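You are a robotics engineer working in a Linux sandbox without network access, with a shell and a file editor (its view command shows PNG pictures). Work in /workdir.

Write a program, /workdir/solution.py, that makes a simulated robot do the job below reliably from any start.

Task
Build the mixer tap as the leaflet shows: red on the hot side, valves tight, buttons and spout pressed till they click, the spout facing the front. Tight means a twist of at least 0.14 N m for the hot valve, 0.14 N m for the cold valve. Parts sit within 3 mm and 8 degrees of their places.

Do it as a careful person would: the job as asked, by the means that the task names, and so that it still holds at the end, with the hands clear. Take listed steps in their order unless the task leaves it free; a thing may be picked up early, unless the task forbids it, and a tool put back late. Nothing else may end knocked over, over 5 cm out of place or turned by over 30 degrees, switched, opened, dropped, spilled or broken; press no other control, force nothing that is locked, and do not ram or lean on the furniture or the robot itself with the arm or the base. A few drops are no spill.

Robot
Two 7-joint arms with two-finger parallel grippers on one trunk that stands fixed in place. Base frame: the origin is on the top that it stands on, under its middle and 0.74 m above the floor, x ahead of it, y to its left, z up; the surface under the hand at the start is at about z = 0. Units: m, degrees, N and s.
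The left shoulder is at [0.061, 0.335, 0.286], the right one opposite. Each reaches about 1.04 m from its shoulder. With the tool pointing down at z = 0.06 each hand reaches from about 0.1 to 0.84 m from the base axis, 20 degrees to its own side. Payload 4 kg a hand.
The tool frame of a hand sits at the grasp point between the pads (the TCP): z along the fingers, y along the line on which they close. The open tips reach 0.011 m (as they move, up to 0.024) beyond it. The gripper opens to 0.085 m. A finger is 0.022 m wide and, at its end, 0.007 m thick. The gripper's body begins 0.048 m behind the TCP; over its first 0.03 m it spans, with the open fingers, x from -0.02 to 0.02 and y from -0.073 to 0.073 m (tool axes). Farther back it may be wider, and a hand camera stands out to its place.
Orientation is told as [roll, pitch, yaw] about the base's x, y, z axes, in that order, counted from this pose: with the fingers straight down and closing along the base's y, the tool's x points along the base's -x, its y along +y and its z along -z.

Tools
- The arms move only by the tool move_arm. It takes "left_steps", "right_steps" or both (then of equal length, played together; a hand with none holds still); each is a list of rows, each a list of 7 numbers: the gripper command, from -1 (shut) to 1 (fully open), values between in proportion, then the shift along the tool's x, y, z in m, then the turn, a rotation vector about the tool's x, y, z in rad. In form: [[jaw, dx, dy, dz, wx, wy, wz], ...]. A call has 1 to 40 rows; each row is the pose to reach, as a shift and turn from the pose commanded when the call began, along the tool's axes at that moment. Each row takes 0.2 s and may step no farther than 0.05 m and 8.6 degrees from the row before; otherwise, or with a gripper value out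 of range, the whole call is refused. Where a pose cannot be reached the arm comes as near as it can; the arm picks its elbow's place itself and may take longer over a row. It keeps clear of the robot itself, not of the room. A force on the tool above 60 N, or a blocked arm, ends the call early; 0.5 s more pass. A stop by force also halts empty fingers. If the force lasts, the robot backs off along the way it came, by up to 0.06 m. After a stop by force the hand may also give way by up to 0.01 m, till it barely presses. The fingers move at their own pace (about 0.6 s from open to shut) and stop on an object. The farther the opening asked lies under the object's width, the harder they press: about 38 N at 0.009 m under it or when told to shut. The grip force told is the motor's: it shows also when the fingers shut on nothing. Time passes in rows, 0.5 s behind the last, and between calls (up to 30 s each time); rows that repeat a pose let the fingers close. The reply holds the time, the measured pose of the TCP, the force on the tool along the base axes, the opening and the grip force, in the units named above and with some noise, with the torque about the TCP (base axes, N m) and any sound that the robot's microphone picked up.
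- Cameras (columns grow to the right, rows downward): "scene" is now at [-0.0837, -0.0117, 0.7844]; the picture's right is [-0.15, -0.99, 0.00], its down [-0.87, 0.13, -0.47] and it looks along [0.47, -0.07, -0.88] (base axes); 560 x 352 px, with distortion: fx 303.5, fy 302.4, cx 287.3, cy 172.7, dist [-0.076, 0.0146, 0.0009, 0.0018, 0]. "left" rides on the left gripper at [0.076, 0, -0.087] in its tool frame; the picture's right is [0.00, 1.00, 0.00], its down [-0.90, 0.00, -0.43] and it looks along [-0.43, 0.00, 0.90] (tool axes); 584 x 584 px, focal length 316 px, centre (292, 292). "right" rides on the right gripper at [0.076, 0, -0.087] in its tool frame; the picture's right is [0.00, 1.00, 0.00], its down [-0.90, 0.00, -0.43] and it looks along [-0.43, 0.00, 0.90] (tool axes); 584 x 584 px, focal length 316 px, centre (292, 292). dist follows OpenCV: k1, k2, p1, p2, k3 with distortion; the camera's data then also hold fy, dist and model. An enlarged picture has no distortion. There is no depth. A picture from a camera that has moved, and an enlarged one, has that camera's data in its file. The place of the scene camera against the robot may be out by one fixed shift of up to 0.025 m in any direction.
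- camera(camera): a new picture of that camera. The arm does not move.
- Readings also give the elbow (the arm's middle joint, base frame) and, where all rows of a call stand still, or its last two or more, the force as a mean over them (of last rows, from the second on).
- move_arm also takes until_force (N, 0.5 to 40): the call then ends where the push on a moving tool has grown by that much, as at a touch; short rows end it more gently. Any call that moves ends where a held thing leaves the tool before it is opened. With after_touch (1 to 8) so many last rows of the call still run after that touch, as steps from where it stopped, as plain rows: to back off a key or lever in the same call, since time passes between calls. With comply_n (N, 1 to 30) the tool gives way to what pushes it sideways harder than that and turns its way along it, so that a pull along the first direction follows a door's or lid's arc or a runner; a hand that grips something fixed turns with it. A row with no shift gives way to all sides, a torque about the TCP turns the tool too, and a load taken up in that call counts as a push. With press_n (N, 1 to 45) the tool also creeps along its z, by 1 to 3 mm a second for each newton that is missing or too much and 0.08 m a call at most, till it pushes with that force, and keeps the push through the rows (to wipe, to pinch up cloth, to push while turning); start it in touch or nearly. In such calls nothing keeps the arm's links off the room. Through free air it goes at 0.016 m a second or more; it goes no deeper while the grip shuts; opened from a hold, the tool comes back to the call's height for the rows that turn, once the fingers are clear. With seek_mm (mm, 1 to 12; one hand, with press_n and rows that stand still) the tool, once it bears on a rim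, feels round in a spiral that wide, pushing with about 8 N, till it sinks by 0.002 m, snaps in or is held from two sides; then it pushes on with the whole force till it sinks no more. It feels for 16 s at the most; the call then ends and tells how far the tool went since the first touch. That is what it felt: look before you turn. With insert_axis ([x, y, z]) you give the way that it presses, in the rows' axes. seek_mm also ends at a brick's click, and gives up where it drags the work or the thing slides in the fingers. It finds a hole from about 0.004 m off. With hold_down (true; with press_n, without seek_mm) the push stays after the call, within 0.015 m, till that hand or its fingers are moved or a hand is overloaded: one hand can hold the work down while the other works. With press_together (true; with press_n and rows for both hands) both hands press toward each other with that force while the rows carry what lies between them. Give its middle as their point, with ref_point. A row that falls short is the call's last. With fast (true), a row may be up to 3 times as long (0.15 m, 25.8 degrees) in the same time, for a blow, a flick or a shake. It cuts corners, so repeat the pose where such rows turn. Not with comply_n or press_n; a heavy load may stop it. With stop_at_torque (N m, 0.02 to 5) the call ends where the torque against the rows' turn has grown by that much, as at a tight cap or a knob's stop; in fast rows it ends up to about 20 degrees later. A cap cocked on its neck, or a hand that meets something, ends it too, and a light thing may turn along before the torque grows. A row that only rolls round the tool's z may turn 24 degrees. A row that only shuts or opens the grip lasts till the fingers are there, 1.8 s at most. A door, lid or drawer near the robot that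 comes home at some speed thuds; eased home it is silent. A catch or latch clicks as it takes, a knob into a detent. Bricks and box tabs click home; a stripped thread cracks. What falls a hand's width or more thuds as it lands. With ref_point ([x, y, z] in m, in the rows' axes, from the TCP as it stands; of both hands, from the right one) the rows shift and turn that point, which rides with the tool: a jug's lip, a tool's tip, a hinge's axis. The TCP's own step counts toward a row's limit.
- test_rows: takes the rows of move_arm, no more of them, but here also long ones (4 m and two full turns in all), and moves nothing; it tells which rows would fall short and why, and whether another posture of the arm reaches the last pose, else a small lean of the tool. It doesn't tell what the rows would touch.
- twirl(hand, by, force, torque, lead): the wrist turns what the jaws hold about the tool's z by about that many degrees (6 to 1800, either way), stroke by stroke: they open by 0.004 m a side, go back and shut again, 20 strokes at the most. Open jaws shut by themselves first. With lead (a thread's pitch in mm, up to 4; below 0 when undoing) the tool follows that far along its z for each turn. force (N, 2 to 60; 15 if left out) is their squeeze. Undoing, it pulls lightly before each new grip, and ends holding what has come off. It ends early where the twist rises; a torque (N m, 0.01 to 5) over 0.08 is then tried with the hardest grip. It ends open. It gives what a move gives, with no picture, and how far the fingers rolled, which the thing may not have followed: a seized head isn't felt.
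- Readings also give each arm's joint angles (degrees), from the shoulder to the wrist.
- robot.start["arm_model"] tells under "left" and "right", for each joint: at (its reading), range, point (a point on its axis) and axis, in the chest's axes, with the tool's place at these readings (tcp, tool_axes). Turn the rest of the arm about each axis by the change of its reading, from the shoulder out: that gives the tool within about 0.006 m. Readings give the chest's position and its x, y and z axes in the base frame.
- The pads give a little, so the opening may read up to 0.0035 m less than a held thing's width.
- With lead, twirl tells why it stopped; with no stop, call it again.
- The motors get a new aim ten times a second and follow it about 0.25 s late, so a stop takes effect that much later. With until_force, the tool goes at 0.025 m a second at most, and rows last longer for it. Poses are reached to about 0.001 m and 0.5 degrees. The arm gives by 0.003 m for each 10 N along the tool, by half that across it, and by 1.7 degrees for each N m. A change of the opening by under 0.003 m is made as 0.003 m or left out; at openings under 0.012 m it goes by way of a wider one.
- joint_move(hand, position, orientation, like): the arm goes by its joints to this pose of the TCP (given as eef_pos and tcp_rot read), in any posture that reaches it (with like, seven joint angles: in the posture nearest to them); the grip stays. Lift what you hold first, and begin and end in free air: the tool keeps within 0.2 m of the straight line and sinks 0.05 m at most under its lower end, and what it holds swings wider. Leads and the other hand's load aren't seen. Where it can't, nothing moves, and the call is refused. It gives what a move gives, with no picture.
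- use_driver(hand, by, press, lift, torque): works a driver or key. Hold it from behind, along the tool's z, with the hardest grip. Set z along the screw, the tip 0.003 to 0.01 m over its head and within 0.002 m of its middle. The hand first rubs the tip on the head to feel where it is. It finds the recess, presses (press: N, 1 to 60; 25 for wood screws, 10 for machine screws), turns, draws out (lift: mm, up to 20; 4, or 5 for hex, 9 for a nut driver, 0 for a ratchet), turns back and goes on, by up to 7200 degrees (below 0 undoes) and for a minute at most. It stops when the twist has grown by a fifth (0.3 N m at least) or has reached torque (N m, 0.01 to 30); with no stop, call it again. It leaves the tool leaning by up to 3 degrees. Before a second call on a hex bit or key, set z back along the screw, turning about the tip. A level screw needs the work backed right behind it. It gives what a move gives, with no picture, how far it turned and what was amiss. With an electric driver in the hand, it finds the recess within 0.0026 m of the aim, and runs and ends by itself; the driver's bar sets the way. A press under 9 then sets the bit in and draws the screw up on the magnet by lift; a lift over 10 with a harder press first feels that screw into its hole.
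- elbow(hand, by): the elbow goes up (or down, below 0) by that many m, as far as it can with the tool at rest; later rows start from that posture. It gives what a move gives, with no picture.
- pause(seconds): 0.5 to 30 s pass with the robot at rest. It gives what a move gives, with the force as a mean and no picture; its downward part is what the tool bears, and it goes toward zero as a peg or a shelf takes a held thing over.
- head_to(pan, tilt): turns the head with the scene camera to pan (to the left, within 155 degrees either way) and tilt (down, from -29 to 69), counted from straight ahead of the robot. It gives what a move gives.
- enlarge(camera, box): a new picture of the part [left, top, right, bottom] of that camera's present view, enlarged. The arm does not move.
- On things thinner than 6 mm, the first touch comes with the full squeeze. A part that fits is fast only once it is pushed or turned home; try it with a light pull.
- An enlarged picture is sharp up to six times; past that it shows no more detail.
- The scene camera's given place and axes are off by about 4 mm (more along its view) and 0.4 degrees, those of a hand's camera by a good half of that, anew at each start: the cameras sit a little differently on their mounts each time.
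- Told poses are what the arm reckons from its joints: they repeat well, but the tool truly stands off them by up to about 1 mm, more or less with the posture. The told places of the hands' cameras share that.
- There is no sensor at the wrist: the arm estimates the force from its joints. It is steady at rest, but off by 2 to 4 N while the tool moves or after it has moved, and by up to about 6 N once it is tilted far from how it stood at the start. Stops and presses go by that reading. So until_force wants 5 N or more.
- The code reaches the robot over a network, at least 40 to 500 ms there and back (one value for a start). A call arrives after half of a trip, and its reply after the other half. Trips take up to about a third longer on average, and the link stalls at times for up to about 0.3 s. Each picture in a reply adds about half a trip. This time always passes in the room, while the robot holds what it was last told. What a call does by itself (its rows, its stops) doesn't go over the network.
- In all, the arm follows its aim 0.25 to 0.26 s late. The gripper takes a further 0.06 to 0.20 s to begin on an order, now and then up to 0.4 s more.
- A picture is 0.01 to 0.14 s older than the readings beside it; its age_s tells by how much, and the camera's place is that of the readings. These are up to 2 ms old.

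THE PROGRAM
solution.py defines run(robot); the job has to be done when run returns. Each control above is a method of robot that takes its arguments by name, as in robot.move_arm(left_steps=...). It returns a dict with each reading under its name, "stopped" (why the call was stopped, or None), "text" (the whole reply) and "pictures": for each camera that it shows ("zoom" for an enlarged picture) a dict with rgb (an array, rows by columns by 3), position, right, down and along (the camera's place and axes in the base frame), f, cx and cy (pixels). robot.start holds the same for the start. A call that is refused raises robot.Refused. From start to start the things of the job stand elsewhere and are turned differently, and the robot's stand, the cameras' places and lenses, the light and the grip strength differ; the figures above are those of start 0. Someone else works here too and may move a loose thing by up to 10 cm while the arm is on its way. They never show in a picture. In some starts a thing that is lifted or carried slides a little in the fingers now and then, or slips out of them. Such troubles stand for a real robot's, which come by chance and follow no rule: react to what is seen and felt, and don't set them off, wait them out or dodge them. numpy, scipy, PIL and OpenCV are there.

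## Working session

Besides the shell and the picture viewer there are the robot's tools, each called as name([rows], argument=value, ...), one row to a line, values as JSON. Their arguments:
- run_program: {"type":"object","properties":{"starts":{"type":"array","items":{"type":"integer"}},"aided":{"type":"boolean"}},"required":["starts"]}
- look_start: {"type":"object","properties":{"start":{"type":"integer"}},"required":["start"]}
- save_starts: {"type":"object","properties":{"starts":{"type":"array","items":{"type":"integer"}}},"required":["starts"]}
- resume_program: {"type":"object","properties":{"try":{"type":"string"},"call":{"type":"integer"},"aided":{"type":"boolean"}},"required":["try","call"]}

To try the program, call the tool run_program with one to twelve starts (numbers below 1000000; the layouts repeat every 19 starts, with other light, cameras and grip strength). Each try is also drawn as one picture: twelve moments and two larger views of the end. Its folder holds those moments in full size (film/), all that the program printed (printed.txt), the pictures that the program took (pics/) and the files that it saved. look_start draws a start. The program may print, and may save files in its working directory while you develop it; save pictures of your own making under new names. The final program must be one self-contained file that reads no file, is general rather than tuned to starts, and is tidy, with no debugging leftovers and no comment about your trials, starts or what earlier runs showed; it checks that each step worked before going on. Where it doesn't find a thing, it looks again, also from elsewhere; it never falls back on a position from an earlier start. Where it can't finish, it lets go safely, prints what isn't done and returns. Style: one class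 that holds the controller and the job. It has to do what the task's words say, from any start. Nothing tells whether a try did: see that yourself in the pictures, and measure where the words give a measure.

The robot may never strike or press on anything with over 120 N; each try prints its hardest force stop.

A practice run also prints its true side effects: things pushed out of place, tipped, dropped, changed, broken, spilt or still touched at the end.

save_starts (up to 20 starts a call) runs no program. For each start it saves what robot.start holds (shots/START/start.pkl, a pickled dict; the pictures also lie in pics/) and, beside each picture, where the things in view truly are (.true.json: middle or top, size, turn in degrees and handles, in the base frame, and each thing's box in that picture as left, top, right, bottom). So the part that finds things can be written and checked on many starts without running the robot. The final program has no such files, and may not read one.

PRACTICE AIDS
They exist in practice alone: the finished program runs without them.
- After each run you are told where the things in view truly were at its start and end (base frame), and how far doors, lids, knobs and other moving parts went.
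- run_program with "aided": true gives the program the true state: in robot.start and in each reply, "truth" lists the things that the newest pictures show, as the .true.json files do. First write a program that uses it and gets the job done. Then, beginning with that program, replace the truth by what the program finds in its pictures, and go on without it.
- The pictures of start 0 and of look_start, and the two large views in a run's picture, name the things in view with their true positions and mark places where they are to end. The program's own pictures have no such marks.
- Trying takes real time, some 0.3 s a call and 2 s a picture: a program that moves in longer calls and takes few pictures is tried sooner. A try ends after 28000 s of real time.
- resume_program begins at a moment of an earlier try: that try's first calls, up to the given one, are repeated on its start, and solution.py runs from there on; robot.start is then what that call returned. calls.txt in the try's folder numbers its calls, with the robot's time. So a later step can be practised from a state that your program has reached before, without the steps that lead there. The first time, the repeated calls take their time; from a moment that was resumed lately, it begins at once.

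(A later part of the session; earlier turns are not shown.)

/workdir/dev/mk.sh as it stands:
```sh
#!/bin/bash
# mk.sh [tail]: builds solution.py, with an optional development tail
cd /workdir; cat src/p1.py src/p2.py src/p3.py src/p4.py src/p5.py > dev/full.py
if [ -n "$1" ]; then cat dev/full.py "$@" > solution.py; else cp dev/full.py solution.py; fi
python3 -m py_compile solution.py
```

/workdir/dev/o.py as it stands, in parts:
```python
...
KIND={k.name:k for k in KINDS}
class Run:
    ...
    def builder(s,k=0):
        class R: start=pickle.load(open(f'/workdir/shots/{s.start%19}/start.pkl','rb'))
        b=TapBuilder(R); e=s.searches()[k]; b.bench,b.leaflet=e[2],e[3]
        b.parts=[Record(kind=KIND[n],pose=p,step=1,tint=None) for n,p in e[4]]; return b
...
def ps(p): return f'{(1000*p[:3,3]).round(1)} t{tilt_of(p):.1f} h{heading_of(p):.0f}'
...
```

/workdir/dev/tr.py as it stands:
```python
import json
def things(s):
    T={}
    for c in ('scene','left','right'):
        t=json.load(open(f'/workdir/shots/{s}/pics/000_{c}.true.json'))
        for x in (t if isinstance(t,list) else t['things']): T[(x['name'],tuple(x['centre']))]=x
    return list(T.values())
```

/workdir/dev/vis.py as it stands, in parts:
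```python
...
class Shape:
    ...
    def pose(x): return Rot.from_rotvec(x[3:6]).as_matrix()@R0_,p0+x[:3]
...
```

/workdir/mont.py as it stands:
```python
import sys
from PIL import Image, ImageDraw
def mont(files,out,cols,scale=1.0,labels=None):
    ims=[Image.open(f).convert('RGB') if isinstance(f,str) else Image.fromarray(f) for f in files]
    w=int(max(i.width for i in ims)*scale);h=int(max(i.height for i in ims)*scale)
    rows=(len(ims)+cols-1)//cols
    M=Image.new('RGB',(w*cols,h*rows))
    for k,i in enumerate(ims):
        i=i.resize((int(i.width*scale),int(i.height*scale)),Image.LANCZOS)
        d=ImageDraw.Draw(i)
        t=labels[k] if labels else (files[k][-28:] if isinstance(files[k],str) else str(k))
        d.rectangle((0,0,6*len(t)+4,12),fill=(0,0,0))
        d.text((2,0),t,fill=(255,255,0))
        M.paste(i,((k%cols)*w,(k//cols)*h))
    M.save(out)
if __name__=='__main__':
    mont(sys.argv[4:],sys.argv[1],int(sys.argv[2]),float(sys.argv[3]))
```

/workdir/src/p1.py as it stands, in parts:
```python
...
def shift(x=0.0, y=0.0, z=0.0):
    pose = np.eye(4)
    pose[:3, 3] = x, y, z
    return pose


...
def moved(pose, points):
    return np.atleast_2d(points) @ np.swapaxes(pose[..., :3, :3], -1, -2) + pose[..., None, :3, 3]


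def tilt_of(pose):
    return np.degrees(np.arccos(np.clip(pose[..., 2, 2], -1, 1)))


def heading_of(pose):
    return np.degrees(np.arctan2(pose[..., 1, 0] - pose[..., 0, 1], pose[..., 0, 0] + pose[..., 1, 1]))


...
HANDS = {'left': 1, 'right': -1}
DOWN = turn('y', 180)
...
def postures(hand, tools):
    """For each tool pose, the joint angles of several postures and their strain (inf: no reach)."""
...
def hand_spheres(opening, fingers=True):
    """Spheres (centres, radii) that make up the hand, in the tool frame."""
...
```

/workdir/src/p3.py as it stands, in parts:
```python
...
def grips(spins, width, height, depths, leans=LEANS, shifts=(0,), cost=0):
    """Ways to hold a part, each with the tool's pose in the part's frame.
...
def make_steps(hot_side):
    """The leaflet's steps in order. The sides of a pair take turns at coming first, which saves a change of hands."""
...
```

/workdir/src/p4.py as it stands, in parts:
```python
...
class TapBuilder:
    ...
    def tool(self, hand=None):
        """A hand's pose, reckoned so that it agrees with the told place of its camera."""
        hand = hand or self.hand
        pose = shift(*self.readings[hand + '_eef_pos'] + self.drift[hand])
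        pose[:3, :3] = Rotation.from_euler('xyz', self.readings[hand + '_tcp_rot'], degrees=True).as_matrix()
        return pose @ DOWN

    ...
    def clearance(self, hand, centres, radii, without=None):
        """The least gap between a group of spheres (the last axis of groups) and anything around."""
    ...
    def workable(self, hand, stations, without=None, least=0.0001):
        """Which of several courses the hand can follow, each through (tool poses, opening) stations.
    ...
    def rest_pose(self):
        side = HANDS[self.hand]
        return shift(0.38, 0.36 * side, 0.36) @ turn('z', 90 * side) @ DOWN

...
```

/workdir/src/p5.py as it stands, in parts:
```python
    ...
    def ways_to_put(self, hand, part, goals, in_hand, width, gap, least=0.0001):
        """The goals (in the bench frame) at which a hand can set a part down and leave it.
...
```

```bash
cd /workdir && cat dev/pl3.py; cat > dev/pl4.py <<'E'
exec(open('/workdir/dev/o.py').read())
def rest(b):
    for h in HANDS:
        b.hand=h; j,s=postures(h,b.rest_pose()[None]); q=j[0][s[0].argmin()]; b.rest_joints[h]=q; b.readings={**b.readings,h+'_joint angles':q}
def setup(x,y):
    r=Run('013_start8'); b=r.builder(); rest(b); b.bench=shift(x,y); b.leaflet=0.0; b.parts=[]
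    steps=make_steps(1)
    for st in steps[:-1]: b.parts.append(Record(kind=st.kind,step=st,pose=shift(z=-st.kind.travel)@b.bench@st.goals[0]))
    e=[m for m in r.V if m.get('found',('',))[0]=='spout' and tilt_of(m['found'][1])>80][-1]
    p=Record(kind=KIND['spout'],step=None,views={1:1},pose=b.bench@inv(e['bench'])@e['found'][1]); b.parts.append(p)
    return b,p,steps[-1]
if __name__=='__main__' and len(sys.argv)>1:
    b,p,st=setup(float(sys.argv[1]),float(sys.argv[2])); print(ps(inv(b.bench)@p.pose))
    for g in p.kind.grips:
        row=[]
        for h in HANDS:
            G=(p.pose@g.tool)[None]; op=g.width+0.009
            S=[(G @ shift(z=-0.08), op), (shift(z=0.05) @ G, g.width),(G @ shift(z=-0.015), op), (G, op), (G, g.width)]
            i,j,s=b.workable(h,S,p); _,_,e,es=b.ways_to_put(h,p,st.goals,inv(g.tool),g.width,0.004)
            row.append((f'{s.min():4.0f}' if len(i) else '   -')+(f'{es.min():4.0f}' if len(e) else '   -'))
        c,rr=hand_spheres(op); cl=b.clearance('left',moved(G,c),rr,p)[0]; cp=b.clearance('left',moved(b.bench@st.goals@g.tool,c),rr,p)[0]
        if cl>-0.004 and (G[0,2,2]<0) and g.cost%1==0: print(f'lean {g.lean:4d} cost {g.cost:4.0f} yaw {heading_of(g.tool@DOWN):5.0f} clr {1000*cl:5.1f} {1000*cp:5.1f}',row)
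E
export OPENBLAS_NUM_THREADS=1; python3 dev/pl4.py 0.265 -0.01
```

```text
exec(open('/workdir/dev/pl.py').read().split('for n in sys')[0])
r=Run('009_start0'); b=r.builder(); rest(b)
for ox,oy in product((.265,.315),(-.06,-.01,.04,.09)):
    b.bench=shift(ox,oy); b.parts=[]
    for st in make_steps(1)[:-1]: b.parts.append(Record(kind=st.kind,step=st,pose=shift(z=-st.kind.travel)@b.bench@st.goals[0]))
    st=make_steps(1)[-1]; P=b.bench@shift(.0905,.143,.03); P[:3,:3]=[[-1,0,0],[0,0,-1],[0,-1,0]]
    p=Record(kind=st.kind,step=None,pose=P,sure=True); b.parts.append(p)
    pl=b.plan_grasp(p,P,st.goals,p.kind.grips)
    print(ox,oy,pl and (pl.hand,pl.grip.lean,pl.grip.cost,round(pl.cost),pl.joints.round()))
    if pl:
        e,h,j,sn=b.ways_to_put(pl.hand,p,st.goals,inv(pl.grip.tool),0.02,0.004); k=(abs(j-pl.joints).max(1)+sn).argmin(); print('    put',heading_of(e[k]).round(),j[k].round())
        p.pose=e[k]@turn('z',5); p.step=st; q=b.plan_grasp(p,p.pose,st.goals[:1],p.kind.grips); print('    swivel',q and (q.hand,q.grip.lean,round(q.cost),q.joints.round()))
[ 95.  142.2  25.8] t88.1 h175
lean   40 cost   60 yaw   -90 clr   0.3  37.5 ['   -   -', '   0   -']
lean   40 cost   85 yaw   -90 clr   3.0  35.5 ['   -   -', '   0   -']
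lean   40 cost  110 yaw   -90 clr   5.0  34.1 ['   -   -', '   0   -']
lean   50 cost   75 yaw   -90 clr   0.6   8.6 ['   -   -', '   0   -']
lean   50 cost  100 yaw   -90 clr   3.7   6.6 ['   -   -', '   0   -']
lean   50 cost  125 yaw   -90 clr   6.1   5.1 ['   -   -', '   0   -']
lean   90 cost  135 yaw   -90 clr   4.9 -20.3 ['   0   -', '   0   -']
lean   90 cost  160 yaw   -90 clr   6.0 -18.1 ['   0   -', '   0   -']
lean   90 cost  185 yaw   -90 clr   6.7 -15.3 ['   0   -', '   0   -']
lean  -90 cost  135 yaw    90 clr   4.9 -14.5 ['   0   -', '   0   -']
lean  -90 cost  160 yaw    90 clr   6.0 -10.7 ['   0   -', '   0   -']
lean  -90 cost  185 yaw    90 clr   6.7 -10.7 ['   0   -', '   0   -']
lean  -50 cost   75 yaw    90 clr   0.6   8.6 ['   -   -', '   0   -']
lean  -50 cost  100 yaw    90 clr   3.7   6.6 ['   -   -', '   0   -']
lean  -50 cost  125 yaw    90 clr   6.1   5.1 ['   -   -', '   0   -']
lean  -40 cost   60 yaw    90 clr   0.3  37.5 ['   -   -', '   0   -']
lean  -40 cost   85 yaw    90 clr   3.0  35.5 ['   -   -', '   0   -']
lean  -40 cost  110 yaw    90 clr   5.0  34.1 ['   -   -', '   0   -']
lean  -32 cost   48 yaw    90 clr   0.4  43.6 ['   -   8', '   0   4']
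lean  -32 cost   73 yaw    90 clr   2.6  46.1 ['   -   9', '   0   3']
lean  -32 cost   98 yaw    90 clr   4.3  45.8 ['   -   9', '   0   3']
lean   40 cost  100 yaw  -105 clr  -1.8  40.5 ['   -  22', '   -   -']
lean   40 cost  125 yaw  -105 clr   0.1  41.4 ['   -  22', '   0   -']
lean   50 cost  115 yaw  -105 clr  -1.1  32.8 ['   -   -', '   -   -']
lean   50 cost  140 yaw  -105 clr   1.1  33.2 ['  14   -', '   0   -']
lean   90 cost  150 yaw  -105 clr   0.1  -7.7 ['   -   -', '   -   -']
lean   90 cost  175 yaw  -105 clr   3.8  -7.5 ['   0   -', '   0   -']
lean   90 cost  200 yaw  -105 clr   6.6  -6.7 ['   0   -', '   0   -']
lean  -90 cost  150 yaw    75 clr   0.1 -10.7 ['   -   -', '   -   -']
lean  -90 cost  175 yaw    75 clr   3.8 -10.7 ['   0   -', '   0   -']
lean  -90 cost  200 yaw    75 clr   6.6 -10.7 ['   0   -', '   0   -']
lean  -50 cost  115 yaw    75 clr  -1.1  32.8 ['   -   -', '   -   -']
lean  -50 cost  140 yaw    75 clr   1.1  33.2 ['  14   -', '   0   -']
lean  -40 cost  100 yaw    75 clr  -1.8  40.5 ['   -  12', '   -   -']
lean  -40 cost  125 yaw    75 clr   0.1  41.4 ['   -  12', '   0   -']
lean  -32 cost   88 yaw    75 clr  -2.1  42.3 ['   -   3', '   -   -']
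lean  -32 cost  113 yaw    75 clr  -0.5  42.2 ['   -   4', '   -   -']
lean   40 cost   75 yaw   -75 clr  -3.6  15.9 ['   -   -', '   -   1']
lean   40 cost  100 yaw   -75 clr  -3.0  13.3 ['   -   -', '   -   0']
lean   40 cost  125 yaw   -75 clr  -2.0  11.4 ['   -   -', '   -   0']
lean   50 cost   90 yaw   -75 clr  -1.2 -23.6 ['   -   -', '   -   9']
lean   50 cost  115 yaw   -75 clr  -0.3 -26.6 ['   -   -', '   -  10']
lean   50 cost  140 yaw   -75 clr   0.4 -28.9 ['   0   -', '  19  10']
lean  -50 cost   90 yaw   105 clr  -1.2 -23.6 ['   -   -', '   -   3']
lean  -50 cost  115 yaw   105 clr   1.9 -26.6 ['  22   -', '   4   3']
lean  -50 cost  140 yaw   105 clr   1.6 -28.9 ['  22   -', '   4   3']
lean  -40 cost   75 yaw   105 clr  -3.6  15.9 ['   -   -', '   -   0']
lean  -40 cost  100 yaw   105 clr  -3.0  13.3 ['   -   -', '   -   0']
lean  -40 cost  125 yaw   105 clr  -2.0  11.4 ['   -   -', '   -   0']
lean   40 cost  140 yaw  -120 clr  -3.6  37.6 ['   -   8', '   -   -']
lean   50 cost  155 yaw  -120 clr  -2.7  16.5 ['   -   -', '   -   -']
lean   90 cost  165 yaw  -120 clr  -3.7 -51.7 ['   -   -', '   -   -']
lean   90 cost  190 yaw  -120 clr  -0.4 -55.5 ['   -   -', '   -   -']
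lean   90 cost  215 yaw  -120 clr   2.0 -58.3 ['   0   -', '   5   -']
lean  -90 cost  165 yaw    60 clr  -3.7 -51.7 ['   -   -', '   -   -']
lean  -90 cost  190 yaw    60 clr  -0.4 -55.5 ['   -   -', '   -   -']
lean  -90 cost  215 yaw    60 clr   2.0 -58.3 ['   0   -', '   5   -']
lean  -50 cost  155 yaw    60 clr  -2.7  16.5 ['   -   -', '   -   -']
lean  -40 cost  140 yaw    60 clr  -3.6  37.6 ['   -   4', '   -   -']
```

```bash
cd /workdir && cat > dev/pl5.py <<'E'
import sys; A=sys.argv[1:]; sys.argv=sys.argv[:1]
exec(open('/workdir/dev/pl4.py').read())
for x,y in product((.265,.315),(-.06,-.01,.04,.09)):
    b,p,st=setup(x,y); P=b.bench@shift(.0905,.143,.0297+float(A[0])); P[:3,:3]=[[-1,0,0],[0,0,-1],[0,-1,0]]; p.pose=P; out=[]
    for g in p.kind.grips:
        for h in HANDS:
            G=(p.pose@g.tool)[None]; op=g.width+0.009
            S=[(G @ shift(z=-0.08), op), (shift(z=0.05) @ G, g.width),(G @ shift(z=-0.015), op), (G, op), (G, g.width)]
            i,j,s=b.workable(h,S,p)
            if not len(i): continue
            _,_,e,es=b.ways_to_put(h,p,st.goals,inv(g.tool),g.width,0.004)
            if len(e): out.append((g.cost+s.min()+es.min(),f'{h[0]}{g.lean}/y{heading_of(g.tool@DOWN):.0f}/c{g.cost:.0f}+{s.min():.0f}+{es.min():.0f}'))
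    print(x,y,len(out),[o[1] for o in sorted(out)[:7]])
E
export OPENBLAS_NUM_THREADS=1; python3 dev/pl5.py 0 > /tmp/a & python3 dev/pl5.py -0.003 > /tmp/b; wait; cat /tmp/a; echo; cat /tmp/b
```

```text
0.265 -0.06 0 []
0.265 -0.01 0 []
0.265 0.04 14 ['r-40/y90/c60+0+4', 'r40/y-90/c60+9+5', 'r-40/y90/c85+0+4', 'r-32/y75/c88+0+8', 'r40/y-90/c85+8+6', 'r-40/y90/c110+0+4', 'l-40/y75/c100+14+5']
0.265 0.09 30 ['r-40/y90/c60+0+0', 'r40/y-90/c60+12+0', 'l40/y-90/c60+0+15', 'l-40/y90/c60+13+4', 'r-40/y90/c85+0+0', 'r-32/y75/c88+0+6', 'r40/y-90/c85+11+0']
0.315 -0.06 6 ['r-40/y90/c60+0+4', 'r40/y-90/c60+0+7', 'r-40/y90/c85+0+4', 'r40/y-90/c85+0+6', 'r-40/y90/c110+0+4', 'r40/y-90/c110+0+5']
0.315 -0.01 8 ['r40/y-90/c60+0+1', 'r-40/y90/c60+0+1', 'r-40/y90/c85+0+1', 'r40/y-90/c85+0+1', 'r-32/y75/c88+0+2', 'r-40/y90/c110+0+1', 'r40/y-90/c110+0+1']
0.315 0.04 21 ['r-40/y90/c60+0+0', 'r40/y-90/c60+0+0', 'r-50/y90/c75+0+3', 'r50/y-90/c75+0+3', 'r-40/y90/c85+0+0', 'r40/y-90/c85+0+0', 'r-32/y75/c88+0+4']
0.315 0.09 42 ['r-40/y90/c60+0+0', 'r40/y-90/c60+1+0', 'l40/y-90/c60+0+12', 'r-50/y90/c75+0+1', 'r50/y-90/c75+0+1', 'l-40/y90/c60+10+5', 'r-40/y90/c85+0+0']

0.265 -0.06 0 []
0.265 -0.01 0 []
0.265 0.04 6 ['r-40/y90/c85+0+4', 'r40/y-90/c85+9+6', 'r-40/y90/c110+0+4', 'r40/y-90/c110+8+5', 'l-50/y75/c140+4+15', 'l50/y-105/c140+4+27']
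0.265 0.09 14 ['r-40/y90/c85+0+0', 'r40/y-90/c85+12+0', 'l40/y-90/c85+0+16', 'l-40/y90/c85+13+5', 'r-40/y90/c110+0+0', 'r40/y-90/c110+11+0', 'l-50/y90/c100+10+14']
0.315 -0.06 4 ['r-40/y90/c85+0+4', 'r40/y-90/c85+0+6', 'r-40/y90/c110+0+4', 'r40/y-90/c110+0+5']
0.315 -0.01 4 ['r-40/y90/c85+0+1', 'r40/y-90/c85+0+1', 'r-40/y90/c110+0+1', 'r40/y-90/c110+0+1']
0.315 0.04 9 ['r-40/y90/c85+0+0', 'r40/y-90/c85+0+0', 'r-50/y90/c100+0+3', 'r50/y-90/c100+0+3', 'r-40/y90/c110+0+0', 'r40/y-90/c110+0+0', 'r-50/y90/c125+0+3']
0.315 0.09 18 ['r-40/y90/c85+0+0', 'r40/y-90/c85+1+0', 'l40/y-90/c85+0+13', 'r-50/y90/c100+0+1', 'r50/y-90/c100+0+1', 'l-40/y90/c85+10+6', 'r-40/y90/c110+0+0']
```

```bash
cd /workdir && cat > dev/pl6.py <<'E'
import sys; A=sys.argv[1:]; sys.argv=sys.argv[:1]
exec(open('/workdir/dev/pl4.py').read())
b,p,st=setup(float(A[0]),float(A[1])); P=b.bench@shift(.0905,.143,.0297); P[:3,:3]=[[-1,0,0],[0,0,-1],[0,-1,0]]; p.pose=P
for h in HANDS:
  for sg in (1,-1):
    print(h,sg,'rows: lean; columns: yaw offset; pick/put')
    for lean in (26,29,32,36,40,45,50,55,60,65):
        row=[]
        for off in (-30,-22,-15,-8,0,8,15,22,30):
            pk=pt='-'
            for g in grips([off-90*sg],19.5,float(A[2]),(6,3),(lean,)):
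                if g.lean*sg<0: continue
                G=(p.pose@g.tool)[None]; op=g.width+0.004
                S=[(G @ shift(z=-0.08), op), (shift(z=0.05) @ G, g.width),(G @ shift(z=-0.015), op), (G, op), (G, g.width)]
                if len(b.workable(h,S,p)[0]): pk='P'
                if len(b.ways_to_put(h,p,st.goals,inv(g.tool),g.width,0.004)[2]): pt='U'
            row.append(pk+pt)
        print(f'  {lean}',' '.join(row))
E
export OPENBLAS_NUM_THREADS=1; python3 dev/pl6.py 0.265 -0.06 83 > /tmp/a & python3 dev/pl6.py 0.265 -0.01 83 > /tmp/b; wait; paste /tmp/a /tmp/b | expand -t 60
```

```text
left 1 rows: lean; columns: yaw offset; pick/put            left 1 rows: lean; columns: yaw offset; pick/put
  26 -U -U -U -U -- -- -- -- --                               26 -U -U -U -U -U -U -U -U -U
  29 -U -U -U -U -- -- -- -- --                               29 -U -U -U -U -U -U -U -U -U
  32 -U -U -U -U -- -- -- -- --                               32 -U -U -U -U -U -U -- -- --
  36 -- -- -- -- -- -- -- -- --                               36 -U -U -U -U -U -- -- -- --
  40 -- -- -- -- -- -- -- -- --                               40 -U -U -U -- -- -- -- -- --
  45 -- -- -- -- -- -- -- -- --                               45 -- -- -- -- -- -- -- -- --
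  50 -- -- -- -- -- -- -- -- --                               50 -- -- -- -- -- -- -- -- --
  55 -- -- -- -- -- -- -- -- --                               55 -- P- P- P- P- P- -- -- --
  60 -- -- -- -- -- P- -- -- --                               60 -- P- P- P- P- P- -- -- --
  65 -- P- P- P- P- P- -- -- --                               65 P- P- P- P- P- P- -- -- --
left -1 rows: lean; columns: yaw offset; pick/put           left -1 rows: lean; columns: yaw offset; pick/put
  26 -U -U -U -U -U -U -- -- -U                               26 -U -U -U -U -U -U -U -U -U
  29 -U -U -U -U -U -- -- -- --                               29 -U -U -U -U -U -U -U -U -U
  32 -U -U -U -U -- -- -- -- --                               32 -U -U -U -U -U -U -U -U -U
  36 -- -U -- -- -- -- -- -- --                               36 -U -U -U -U -U -- -- -- --
  40 -- -- -- -- -- -- -- -- --                               40 -U -U -U -- -- -- -- -- --
  45 -- -- -- -- -- -- -- -- --                               45 -- -- -- -- -- -- -- -- --
  50 -- -- -- -- -- -- -- -- --                               50 -- -- -- -- -- -- -- -- --
  55 -- -- -- -- -- -- -- -- --                               55 -- P- P- P- P- P- -- -- --
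  60 -- -- -- -- -- P- -- -- --                               60 -- P- P- P- P- P- -- -- --
  65 -- P- P- P- P- P- -- -- --                               65 P- P- P- P- P- P- -- -- --
right 1 rows: lean; columns: yaw offset; pick/put           right 1 rows: lean; columns: yaw offset; pick/put
  26 -- -- -- -- -U -U -U -U -U                               26 -U -U -U -U -U -U -U -U -U
  29 -- -- -- -- -- -U -U -U -U                               29 -- -- -- -U -U -U -U -U -U
  32 -- -- -- -- -- -U -U -U -U                               32 -- -- -- -- -U -U -U -U -U
  36 -- -- -- -- -- -- -U -U -U                               36 -- -- -- -- -- -U -U -U -U
  40 -- P- P- P- P- -- -U -U -U                               40 -- P- P- P- P- -U -U -U -U
  45 -- P- P- P- P- -- -U -U -U                               45 -- P- P- P- P- -- -U -U -U
  50 P- P- P- P- P- -- -U -U -U                               50 P- P- P- P- P- -- -U -U -U
  55 P- P- P- P- P- P- -U -U -U                               55 P- P- P- P- P- P- -U -U -U
  60 P- P- P- P- P- P- -U -U -U                               60 P- P- P- P- P- P- -U -U -U
  65 P- P- P- P- P- P- -U -U -U                               65 P- P- P- P- P- P- -U -U -U
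right -1 rows: lean; columns: yaw offset; pick/put          right -1 rows: lean; columns: yaw offset; pick/put
  26 -- P- P- P- -U -U -U -U -U                               26 -U PU PU PU -U -U -U -U -U
  29 -- P- P- P- -- -U -U -U -U                               29 -- P- P- PU -U -U -U -U -U
  32 -- P- P- P- -- -U -U -U -U                               32 -- P- P- P- -U -U -U -U -U
  36 -- P- P- P- -- -- -U -U -U                               36 -- P- P- P- -- -U -U -U -U
  40 -- P- P- P- P- -- -U -U -U                               40 -- P- P- P- P- -U -U -U -U
  45 -- P- P- P- P- -- -U -U -U                               45 -- P- P- P- P- -- -U -U -U
  50 P- P- P- P- P- -- -U -U -U                               50 P- P- P- P- P- P- -U -U -U
  55 P- P- P- P- P- P- -U -U -U                               55 P- P- P- P- P- P- -U -U -U
  60 P- P- P- P- P- P- -U -U -U                               60 P- P- P- P- P- P- -U -U -U
  65 P- P- P- P- P- P- -U -U -U                               65 P- P- P- P- P- P- -U -U -U
```

```bash
cd /workdir && dev/mk.sh dev/log.py && free -m | head -2 && (nohup sh -c 'while true; do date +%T; free -m | sed -n 2p; pgrep -c -f python; sleep 120; done' > /tmp/mem.log 2>&1 &)
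```

```text
               total        used        free      shared  buff/cache   available
Mem:            3984         355        3297          13         555        3628
```

run_program(starts=[0,1,10,16,2,12], aided=true)

```text
start 0: the program ran to its end; ended at 1682 s after 671 calls; force stops 0; side effects: none; picture: runs/018_start0/film.png
truly, at the start (base frame, m): fibre washer middle [0.24, 0.175, 0.023], turned -90.0 degrees; valve cover middle [0.336, 0.346, 0.031], turned -148.0 degrees; cross handle middle [0.454, 0.337, 0.016], turned -164.0 degrees; fibre washer middle [0.24, -0.195, 0.023], turned -90.0 degrees; valve cover middle [0.222, -0.347, 0.036], turned 136.0 degrees; cross handle middle [0.309, -0.346, 0.021], turned -36.0 degrees; spout ring middle [0.434, -0.128, 0.019], turned -75.0 degrees; hot valve middle [0.315, 0.175, 0.046], turned -90.0 degrees; hot button middle [0.405, 0.219, 0.018], turned 5.0 degrees; cold valve middle [0.315, -0.195, 0.046], turned -90.0 degrees; cold button middle [0.405, -0.27, 0.018], turned -90.0 degrees; spout middle [0.4, 0.037, 0.03], turned 20.0 degrees; tap leaflet middle [0.6, -0.028, 0.133], turned -90.0 degrees; tap parts board middle [0.325, -0.01, 0.014], turned -90.0 degrees; tap body middle [0.265, -0.01, 0.045], turned -90.0 degrees
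truly, at the end (base frame, m): valve cover middle [0.266, 0.065, 0.072], turned 112.0 degrees; cross handle middle [0.265, 0.065, 0.104], turned -180.0 degrees; valve cover middle [0.266, -0.086, 0.072], turned -164.0 degrees; cross handle middle [0.266, -0.086, 0.104], turned -1.0 degrees; spout ring middle [0.266, -0.01, 0.055], turned -30.0 degrees; hot button middle [0.265, 0.066, 0.12], turned -26.0 degrees; cold button middle [0.265, -0.086, 0.12], turned -45.0 degrees; spout middle [0.222, -0.01, 0.151], turned -90.0 degrees
spout: there is no way to grasp it
spout: it slipped out of the fingers
spout: it does not come to lie so that it can be fitted
spout: it does not come to lie so that it can be fitted
The tap is built.
[1682.1 c671 cpu359] end

start 1: the program ran to its end; ended at 1017 s after 491 calls; force stops 0; side effects: none; picture: runs/018_start1/film.png
truly, at the start (base frame, m): fibre washer middle [0.24, 0.175, 0.023], turned -90.0 degrees; valve cover middle [0.469, 0.357, 0.023], turned 137.0 degrees; cross handle middle [0.301, 0.279, 0.021], turned 164.0 degrees; fibre washer middle [0.24, -0.195, 0.023], turned -90.0 degrees; valve cover middle [0.167, -0.276, 0.024], turned 105.0 degrees; cross handle middle [0.263, -0.31, 0.021], turned -106.0 degrees; spout ring middle [0.38, -0.115, 0.019], turned 22.0 degrees; hot valve middle [0.315, 0.175, 0.046], turned -90.0 degrees; hot button middle [0.405, 0.25, 0.018], turned -90.0 degrees; cold valve middle [0.315, -0.195, 0.046], turned -90.0 degrees; cold button middle [0.388, -0.282, 0.018], turned -65.0 degrees; spout middle [0.4, 0.037, 0.03], turned 20.0 degrees; tap body middle [0.265, -0.01, 0.045], turned -90.0 degrees; tap parts board middle [0.325, -0.01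, 0.014], turned -90.0 degrees; tap leaflet middle [0.596, -0.077, 0.133], turned -91.0 degrees
truly, at the end (base frame, m): fibre washer middle [0.265, 0.066, 0.068], turned -119.0 degrees; valve cover middle [0.265, -0.086, 0.072], turned 64.0 degrees; cross handle middle [0.266, 0.066, 0.104], turned 90.0 degrees; fibre washer middle [0.266, -0.087, 0.068], turned -90.0 degrees; valve cover middle [0.265, 0.067, 0.072], turned -150.0 degrees; cross handle middle [0.265, -0.086, 0.104], turned 0.0 degrees; spout ring middle [0.38, -0.115, 0.019], turned 22.0 degrees; hot valve middle [0.265, 0.066, 0.088], turned -89.0 degrees; hot button middle [0.405, 0.25, 0.018], turned -90.0 degrees; cold valve middle [0.265, -0.086, 0.088], turned -29.0 degrees; cold button middle [0.388, -0.282, 0.018], turned -65.0 degrees; spout middle [0.4, 0.037, 0.03], turned 19.0 degrees; tap leaflet middle [0.596, -0.077, 0.133], turned -91.0 degrees
hot cover: it slipped out of the fingers
hot cover: it is not where it was expected
cold cover: it is not where it was expected
cold cover: it is not where it was expected
hot button: there is no way to grasp it
hot button: there is no way to grasp it
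hot button: there is no way to grasp it
hot button: there is no way to grasp it
hot button: there is no way to grasp it
hot button: there is no way to grasp it
hot button: there is no way to grasp it
hot button: there is no way to grasp it
hot button: there is no way to grasp it
hot button: there is no way to grasp it
hot button: there is no way to grasp it
hot button: there is no way to grasp it
hot button: there is no way to grasp it
hot button: there is no way to grasp it
Not done: hot button, cold button, ring, spout.
[1016.6 c491 cpu191] end

start 10: the program ran to its end; ended at 754 s after 311 calls; force stops 0; side effects: none; picture: runs/018_start10/film.png
truly, at the start (base frame, m): fibre washer middle [0.24, 0.175, 0.023], turned -90.0 degrees; valve cover middle [0.413, 0.373, 0.023], turned -177.0 degrees; cross handle middle [0.257, 0.344, 0.014], turned 156.0 degrees; fibre washer middle [0.24, -0.195, 0.023], turned -90.0 degrees; valve cover middle [0.17, -0.245, 0.029], turned -7.0 degrees; cross handle middle [0.44, -0.333, 0.021], turned 92.0 degrees; spout ring middle [0.355, -0.123, 0.019], turned 94.0 degrees; hot valve middle [0.315, 0.175, 0.046], turned -90.0 degrees; hot button middle [0.405, 0.217, 0.018], turned 145.0 degrees; cold valve middle [0.315, -0.195, 0.046], turned -90.0 degrees; cold button middle [0.397, -0.272, 0.018], turned 11.0 degrees; spout middle [0.4, 0.037, 0.03], turned 20.0 degrees; tap body middle [0.265, -0.01, 0.045], turned -90.0 degrees; tap parts board middle [0.325, -0.01, 0.014], turned -90.0 degrees; tap leaflet middle [0.59, -0.049, 0.133], turned -91.0 degrees
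truly, at the end (base frame, m): fibre washer middle [0.264, 0.067, 0.068], turned -120.0 degrees; valve cover middle [0.266, 0.066, 0.072], turned -26.0 degrees; cross handle middle [0.257, 0.344, 0.014], turned 156.0 degrees; fibre washer middle [0.265, -0.086, 0.068], turned -90.0 degrees; valve cover middle [0.266, -0.086, 0.072], turned -49.0 degrees; cross handle middle [0.266, -0.086, 0.104], turned 180.0 degrees; spout ring middle [0.355, -0.123, 0.019], turned 94.0 degrees; hot valve middle [0.265, 0.066, 0.088], turned -150.0 degrees; hot button middle [0.405, 0.217, 0.018], turned 145.0 degrees; cold valve middle [0.265, -0.086, 0.088], turned -79.0 degrees; cold button middle [0.397, -0.272, 0.018], turned 11.0 degrees; spout middle [0.4, 0.037, 0.03], turned 19.0 degrees
cold valve: it slipped out of the fingers
hot handle: there is no way to grasp it
hot handle: there is no way to grasp it
hot handle: there is no way to grasp it
hot handle: there is no way to grasp it
hot handle: there is no way to grasp it
hot handle: there is no way to grasp it
hot handle: there is no way to grasp it
hot handle: there is no way to grasp it
hot handle: there is no way to grasp it
hot handle: there is no way to grasp it
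hot handle: there is no way to grasp it
hot handle: there is no way to grasp it
hot handle: there is no way to grasp it
hot handle: there is no way to grasp it
Not done: hot handle, hot button, cold button, ring, spout.
[ 753.9 c311 cpu95] end

start 16: the program ran to its end; ended at 1026 s after 464 calls; force stops 0; side effects: tap spout is still touched; picture: runs/018_start16/film.png
truly, at the start (base frame, m): fibre washer middle [0.24, 0.175, 0.023], turned -90.0 degrees; valve cover middle [0.512, 0.307, 0.023], turned -96.0 degrees; cross handle middle [0.312, 0.292, 0.021], turned -45.0 degrees; fibre washer middle [0.24, -0.195, 0.023], turned -90.0 degrees; valve cover middle [0.142, -0.298, 0.023], turned -83.0 degrees; cross handle middle [0.325, -0.285, 0.021], turned -70.0 degrees; spout ring middle [0.352, -0.133, 0.019], turned 180.0 degrees; hot valve middle [0.315, 0.175, 0.046], turned -90.0 degrees; hot button middle [0.405, 0.25, 0.018], turned -90.0 degrees; cold valve middle [0.315, -0.195, 0.046], turned -90.0 degrees; cold button middle [0.405, -0.27, 0.018], turned -90.0 degrees; spout middle [0.4, 0.037, 0.03], turned 20.0 degrees; tap body middle [0.265, -0.01, 0.045], turned -90.0 degrees; tap parts board middle [0.325, -0.01, 0.014], turned -90.0 degrees; tap leaflet middle [0.585, -0.058, 0.133], turned -93.0 degrees
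truly, at the end (base frame, m): fibre washer middle [0.266, 0.066, 0.068], turned -121.0 degrees; valve cover middle [0.265, 0.066, 0.072], turned 125.0 degrees; cross handle middle [0.265, 0.066, 0.104], turned -90.0 degrees; fibre washer middle [0.265, -0.086, 0.068], turned -75.0 degrees; valve cover middle [0.265, -0.085, 0.072], turned -78.0 degrees; cross handle middle [0.264, -0.086, 0.104], turned 0.0 degrees; spout ring middle [0.265, -0.01, 0.055], turned -151.0 degrees; hot valve middle [0.265, 0.066, 0.088], turned -150.0 degrees; hot button middle [0.265, 0.066, 0.12], turned -120.0 degrees; cold valve middle [0.265, -0.086, 0.088], turned -30.0 degrees; cold button middle [0.265, -0.086, 0.12], turned -75.0 degrees; spout middle [0.526, 0.38, 0.19], turned -154.0 degrees
spout: it cannot be set down as it is held
spout: it cannot be set down as it is held
spout: it cannot be set down as it is held
spout: it cannot be set down as it is held
spout: it cannot be set down as it is held
spout: it cannot be set down as it is held
spout: it cannot be set down as it is held
spout: it cannot be set down as it is held
spout: it cannot be set down as it is held
spout: it cannot be set down as it is held
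spout: it cannot be set down as it is held
spout: it cannot be set down as it is held
spout: it cannot be set down as it is held
spout: it cannot be set down as it is held
clearing the hands: it cannot be put down
clearing the hands: it cannot be put down
clearing the hands: it cannot be put down
clearing the hands: it cannot be put down
Not done: spout.
[1026.0 c463 cpu125] end

start 2: the program ran to its end; ended at 591 s after 253 calls; force stops 0; side effects: none; picture: runs/018_start2/film.png
truly, at the start (base frame, m): fibre washer middle [0.29, 0.275, 0.023], turned -90.0 degrees; valve cover middle [0.308, 0.405, 0.036], turned -7.0 degrees; cross handle middle [0.439, 0.444, 0.011], turned 112.0 degrees; fibre washer middle [0.29, -0.095, 0.023], turned -90.0 degrees; valve cover middle [0.275, -0.214, 0.036], turned -114.0 degrees; cross handle middle [0.48, -0.264, 0.014], turned 160.0 degrees; spout ring middle [0.485, -0.063, 0.019], turned 168.0 degrees; hot valve middle [0.365, 0.275, 0.046], turned -90.0 degrees; hot button middle [0.455, 0.35, 0.018], turned -90.0 degrees; cold valve middle [0.365, -0.095, 0.046], turned -90.0 degrees; cold button middle [0.436, -0.175, 0.018], turned 8.0 degrees; spout middle [0.45, 0.137, 0.03], turned 20.0 degrees; tap body middle [0.315, 0.09, 0.045], turned -90.0 degrees; tap parts board middle [0.375, 0.09, 0.014], turned -90.0 degrees; tap leaflet middle [0.634, 0.027, 0.133], turned -92.0 degrees
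truly, at the end (base frame, m): fibre washer middle [0.315, 0.166, 0.068], turned -90.0 degrees; valve cover middle [0.315, 0.165, 0.072], turned -67.0 degrees; cross handle middle [0.439, 0.444, 0.011], turned 112.0 degrees; valve cover middle [0.316, 0.014, 0.072], turned -149.0 degrees; cross handle middle [0.479, -0.264, 0.014], turned 159.0 degrees; spout ring middle [0.485, -0.063, 0.019], turned 168.0 degrees; hot valve middle [0.315, 0.166, 0.088], turned -150.0 degrees; hot button middle [0.455, 0.35, 0.018], turned -90.0 degrees; cold valve middle [0.315, 0.014, 0.088], turned -90.0 degrees; cold button middle [0.436, -0.175, 0.018], turned 8.0 degrees; spout middle [0.45, 0.137, 0.03], turned 19.0 degrees; tap body middle [0.315, 0.09, 0.045], turned -90.0 degrees; tap parts board middle [0.375, 0.09, 0.014], turned -90.0 degrees
cold handle: there is no way to grasp it
cold handle: there is no way to grasp it
cold handle: there is no way to grasp it
cold handle: there is no way to grasp it
cold handle: there is no way to grasp it
cold handle: there is no way to grasp it
cold handle: there is no way to grasp it
cold handle: there is no way to grasp it
cold handle: there is no way to grasp it
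cold handle: there is no way to grasp it
cold handle: there is no way to grasp it
cold handle: there is no way to grasp it
cold handle: there is no way to grasp it
cold handle: there is no way to grasp it
Not done: cold handle, hot handle, hot button, cold button, ring, spout.
[ 590.9 c253 cpu71] end

start 12: the program ran to its end; ended at 3928 s after 1414 calls; force stops 0; side effects: none; picture: runs/018_start12/film.png
truly, at the start (base frame, m): fibre washer middle [0.24, 0.125, 0.023], turned -90.0 degrees; valve cover middle [0.283, 0.209, 0.036], turned -176.0 degrees; cross handle middle [0.395, 0.267, 0.021], turned 45.0 degrees; fibre washer middle [0.24, -0.245, 0.023], turned -90.0 degrees; valve cover middle [0.174, -0.311, 0.03], turned -25.0 degrees; cross handle middle [0.42, -0.389, 0.021], turned -94.0 degrees; spout ring middle [0.446, -0.234, 0.019], turned -175.0 degrees; hot valve middle [0.315, 0.125, 0.046], turned -90.0 degrees; hot button middle [0.398, 0.18, 0.018], turned 100.0 degrees; cold valve middle [0.315, -0.245, 0.046], turned -90.0 degrees; cold button middle [0.405, -0.32, 0.018], turned -90.0 degrees; spout middle [0.4, -0.013, 0.03], turned 20.0 degrees; tap leaflet middle [0.6, -0.044, 0.133], turned -91.0 degrees; tap parts board middle [0.325, -0.06, 0.014], turned -90.0 degrees; tap body middle [0.265, -0.06, 0.045], turned -90.0 degrees
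truly, at the end (base frame, m): fibre washer middle [0.265, 0.016, 0.068], turned -105.0 degrees; valve cover middle [0.266, 0.016, 0.072], turned 154.0 degrees; cross handle middle [0.265, 0.016, 0.104], turned 1.0 degrees; fibre washer middle [0.264, -0.135, 0.068], turned -75.0 degrees; valve cover middle [0.265, -0.135, 0.072], turned -49.0 degrees; cross handle middle [0.265, -0.136, 0.104], turned 0.0 degrees; spout ring middle [0.265, -0.059, 0.055], turned -142.0 degrees; hot valve middle [0.265, 0.016, 0.088], turned -90.0 degrees; hot button middle [0.265, 0.016, 0.12], turned 70.0 degrees; cold valve middle [0.264, -0.136, 0.088], turned -90.0 degrees; cold button middle [0.264, -0.136, 0.12], turned -31.0 degrees; spout middle [0.337, 0.277, 0.02], turned -68.0 degrees
hot button: the arm did not get there (None)
ring: it slipped out of the fingers
spout: it does not come to lie so that it can be fitted
spout: it does not come to lie so that it can be fitted
spout: it does not come to lie so that it can be fitted
spout: it does not come to lie so that it can be fitted
spout: it does not come to lie so that it can be fitted
spout: it does not come to lie so that it can be fitted
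spout: it slipped out of the fingers
spout: it does not come to lie so that it can be fitted
spout: it does not come to lie so that it can be fitted
spout: it does not come to lie so that it can be fitted
spout: it does not come to lie so that it can be fitted
spout: it does not come to lie so that it can be fitted
spout: it slipped out of the fingers
spout: the arm did not get there (stopped in row 8 (left hand): the arm was blocked (upper arm on something outside); the commanded pose is now the measured one)
Not done: spout.
[3927.6 c1413 cpu1843] end
```

```bash
cd /workdir; pkill -f "sleep 120"; pkill -f "while true"; awk 'NR%9==1||NR%9==2||NR%9==0' /tmp/mem.log | paste - - - | head -14; for s in 1 10 2; do echo "=== $s"; grep -n -B12 -m1 "no way to grasp" runs/018_start$s/log.txt | cut -c1-170; ls runs/018_start$s | grep state | head -6 | xargs; done
```

```text
12:26:16	Mem:            3984         356        3296          13         555        3628	26
12:32:16	Mem:            3984         959        2734          13         516        3025	26
12:38:16	Mem:            3984         958        3025          13         225        3025	26
12:44:17	Mem:            3984         966        2901          13         343        3018	18
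12:50:17	Mem:            3984         849        3031          13         332        3135	10
12:56:17	Mem:            3984         601        3290          13         321        3382	10
13:02:17	Mem:            3984         617        3330          13         265        3367	10
13:08:17	Mem:            3984         602        3341          13         269        3381	7
13:14:17	Mem:            3984         487        3454          13         271        3496	6
13:20:17	Mem:            3984         490        3505          13         217        3493	6
13:26:17	Mem:            3984         476        3541          13         182        3508	6
13:32:17	Mem:            3984         478        3545          13         168        3505	6
13:38:17	Mem:            3984         433        3592          13         165        3551	6
13:44:17	Mem:            3984         449        3579          13         158        3535	6
=== 1
228-        feel  [0.3 0.4 0.2] 0.4
229-      hold#157 moved 1.0 seen [0.6, 0.6, 0.61, 0.6, 0.41] d [0.1 0.8 0.1] tilt 0.4 spin -0.1 | err [0.  1.9 0.5] true tilt 0 yaw 90.0
230-        feel  [-0.2  0.2 -0.4] 0.5
231-        feel  [-0.2  0.3  0.7] 0.3
232-        feel TOUCH [-1.  -0.2  4.5] 0.3
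233-      gap 0.5 [-1.1 -0.2] [0.1, -0.2, 1.7]
234-      look#158x1 handle seen 0.58 [266.6  67.4  94.3] t0.0 h-180 | err [ 0.6  1.4 -0.7] true tilt 0 yaw 90.0
235-[ 857.2 c427 cpu102]    done hot handle [ 0.5 -0.2 -0.6] t0.0 h-180
236-[ 857.2 c427 cpu102] == hot button
237-      look#159x1 button seen 0.46 [318.5 173.7  24.3] t0.0 h0 | err [-86.5 -76.3  12.3] true tilt 0 yaw -90.0
238-      look#160x1 button seen 0.63 [311.  178.2  19.8] t34.0 h-45 | err [-91.8 -74.4   6.7] true tilt 0 yaw -90.0
239-      look#160x2 button seen 0.62 [311.7 177.1  22.1] t36.0 h-45 | err [-91.  -75.6   9. ] true tilt 0 yaw -90.0
240:hot button: there is no way to grasp it
state186.pkl state208.pkl state266.pkl state289.pkl state433.pkl state436.pkl
=== 10
158-      place#80 [0.77] [ 0.7 -0.1]
159-      gap 44.7 [-24.9 -25.3] [2.1, -1.0, -1.1]
160-        feel  [ 0.3 -0.4 -0.3] 0.2
161-      hold#81 moved 1.2 seen [0.62, 0.64, 0.44, 0.3, 0.65] d [-0.1 -0.8 -0.3] tilt 1.0 spin 0.0 | err [-0.2 -0.8  0.8] true tilt 1 yaw -180.0
162-        feel  [-0.1  1.  -0. ] 0.1
163-        feel  [-0.3 -0.5  0.1] 0.0
164-        feel TOUCH [-0.8  0.5  4.5] 0.2
165-      gap 0.5 [-0.8  0.4] [-1.0, -0.8, -0.1]
166-      look#82x1 handle seen 0.59 [265.4 -87.3  93.9] t0.0 h89 | err [-0.6 -1.3 -1.1] true tilt 0 yaw 180.0
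167-[ 661.8 c267 cpu50]    done cold handle [-0.3  0.  -1.1] t0.0 h90
168-[ 661.8 c267 cpu50] == hot handle
169-      look#83x1 handle seen 0.59 [260.9 338.7   6.8] t35.6 h150 | err [ 2.4 -0.2  0.1] true tilt 35 yaw 156.0
170:hot handle: there is no way to grasp it
state105.pkl state271.pkl state274.pkl state277.pkl state280.pkl state283.pkl
=== 2
133-      place#58 [0.87] [0.7 0.2]
134-      gap 92.0 [ 29.5 -17.5] [-0.3, -0.2, -0.6]
135-        feel  [ 0.1 -0.3 -0.4] 0.4
136-      hold#59 moved 0.5 seen [0.66, 0.66, 0.66, 0.36, 0.56] d [ 0.1 -0.   0.4] tilt 0.2 spin 0.0 | err [-0.6  0.2  0.4] true tilt 1 yaw -149.0
137-        feel  [-0.6  0.1 -0.4] 0.3
138-        feel  [0.6 0.1 0.7] 0.4
139-        feel TOUCH [ 0.1 -0.   3.9] 0.2
140-      gap -0.1 [0.2 0.1] [-0.8, -0.8, 0.0]
141-      look#60x1 cover seen 0.63 [315.3  13.5  48.2] t0.0 h154 | err [-0.7 -0.5 -0.3] true tilt 0 yaw -149.0
142-[ 515.2 c210 cpu31]    done cold cover [ 0.5 -0.6  0.2] t0.0 h154
143-[ 515.2 c210 cpu31] == cold handle
144-      look#61x1 handle seen 0.66 [ 477.5 -259.1    6.7] t35.6 h-27 | err [ 0.1 -0.1  0. ] true tilt 35 yaw 159.0
145:cold handle: there is no way to grasp it
state213.pkl state216.pkl state219.pkl state222.pkl state225.pkl state228.pkl
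```

```bash
cd /workdir && for s in 0 1 10 16 2 12; do echo "=== $s"; grep "stop_at_torque\|rolled" runs/018_start$s/log.txt | cut -c1-120; done
```

```text
=== 0
[ 277.6 c117 cpu25]     fingers rolled: 960.0
[ 302.8 c118 cpu25]     fingers rolled: 95.0
[ 308.9 c121 cpu25]      {'stop_at_torque': 0.3} went [0. 0. 0.] 1.6 [0.18, 0.06, -0.25]
[ 316.2 c125 cpu25]      {'stop_at_torque': 0.3} went [0. 0. 0.] 2.8 [0.28, -0.12, 0.05]
[ 424.4 c150 cpu26]     fingers rolled: 880.0
[ 460.1 c151 cpu26]     fingers rolled: 193.0
[ 465.9 c154 cpu26]      {'stop_at_torque': 0.3} went [0. 0. 0.] 2.0 [0.11, 0.12, -0.13]
[ 473.6 c158 cpu26]      {'stop_at_torque': 0.3} went [-0.2 -0.1  0.2] 3.2 [0.12, 0.05, 0.06]
=== 1
[ 259.6 c117 cpu22]     fingers rolled: 960.0
[ 284.6 c118 cpu22]     fingers rolled: 96.0
[ 290.2 c121 cpu22]      {'stop_at_torque': 0.3} went [0. 0. 0.] 2.0 [-0.21, 0.17, 0.11]
[ 296.1 c125 cpu22]      {'stop_at_torque': 0.3} went [-0.1  0.   0. ] 0.5 [-0.03, 0.14, -0.15]
[ 397.9 c150 cpu24]     fingers rolled: 880.0
[ 433.6 c151 cpu24]     fingers rolled: 193.0
[ 441.0 c154 cpu24]      {'stop_at_torque': 0.3} went [0. 0. 0.] 6.0 [0.2, 0.29, -0.03]
[ 447.2 c158 cpu24]      {'stop_at_torque': 0.3} went [ 0.1 -0.1  0. ] 1.0 [0.13, 0.16, -0.02]
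=== 10
[ 318.4 c141 cpu41]     fingers rolled: 1020.0
[ 341.6 c142 cpu41]     fingers rolled: 41.0
[ 347.9 c145 cpu41]      {'stop_at_torque': 0.3} went [0.  0.1 0. ] 3.2 [-0.08, 0.05, 0.03]
[ 354.5 c149 cpu41]      {'stop_at_torque': 0.3} went [ 0.1  0.1 -0.2] 0.3 [0.03, 0.12, 0.11]
[ 459.4 c174 cpu42]     fingers rolled: 820.0
[ 497.1 c175 cpu42]     fingers rolled: 245.0
[ 503.8 c178 cpu42]      {'stop_at_torque': 0.3} went [ 0.1 -0.2  0. ] 5.5 [-0.4, -0.09, -0.11]
[ 510.6 c182 cpu42]      {'stop_at_torque': 0.3} went [0. 0. 0.] 1.0 [-0.17, 0.02, -0.16]
=== 16
[ 248.9 c113 cpu23]     fingers rolled: 960.0
[ 273.9 c114 cpu23]     fingers rolled: 95.0
[ 280.9 c117 cpu23]      {'stop_at_torque': 0.3} went [-0.2  0.  -0.1] 9.1 [-0.16, -0.22, -0.11]
[ 287.2 c121 cpu23]      {'stop_at_torque': 0.3} went [-0.2  0.   0. ] 1.8 [0.01, -0.08, -0.22]
[ 389.8 c146 cpu24]     fingers rolled: 820.0
[ 427.2 c147 cpu24]     fingers rolled: 245.0
[ 434.0 c150 cpu24]      {'stop_at_torque': 0.3} went [-0.1  0.2  0. ] 8.8 [0.14, 0.07, 0.05]
[ 440.2 c154 cpu24]      {'stop_at_torque': 0.3} went [0.  0.1 0. ] 1.9 [0.17, 0.28, -0.11]
=== 2
[ 248.5 c116 cpu25]     fingers rolled: 940.0
[ 273.8 c117 cpu25]     fingers rolled: 119.0
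[ 279.9 c120 cpu26]      {'stop_at_torque': 0.3} went [-0.1  0.   0. ] 5.2 [-0.06, -0.07, -0.31]
[ 285.9 c124 cpu26]      {'stop_at_torque': 0.3} went [-0.1  0.   0. ] 1.0 [-0.1, -0.08, -0.25]
[ 389.7 c149 cpu27]     fingers rolled: 870.0
[ 425.6 c150 cpu27]     fingers rolled: 193.0
[ 431.8 c153 cpu27]      {'stop_at_torque': 0.3} went [ 0.   0.  -0.1] 4.4 [0.15, -0.2, -0.03]
[ 437.8 c157 cpu27]      {'stop_at_torque': 0.3} went [ 0.  -0.1  0. ] 0.6 [0.08, -0.05, -0.25]
=== 12
[ 238.2 c110 cpu17]     fingers rolled: 980.0
[ 262.1 c111 cpu17]     fingers rolled: 72.0
[ 268.1 c114 cpu17]      {'stop_at_torque': 0.3} went [0. 0. 0.] 3.8 [-0.22, 0.03, 0.03]
[ 273.9 c118 cpu17]      {'stop_at_torque': 0.3} went [-0.2  0.1  0.1] 0.8 [-0.32, -0.01, -0.02]
[ 375.2 c143 cpu18]     fingers rolled: 880.0
[ 410.4 c144 cpu18]     fingers rolled: 193.0
[ 416.6 c147 cpu18]      {'stop_at_torque': 0.3} went [0. 0. 0.] 4.4 [-0.01, 0.05, 0.19]
[ 422.7 c151 cpu18]      {'stop_at_torque': 0.3} went [ 0.  -0.1 -0.1] 0.9 [-0.26, 0.07, -0.07]
```

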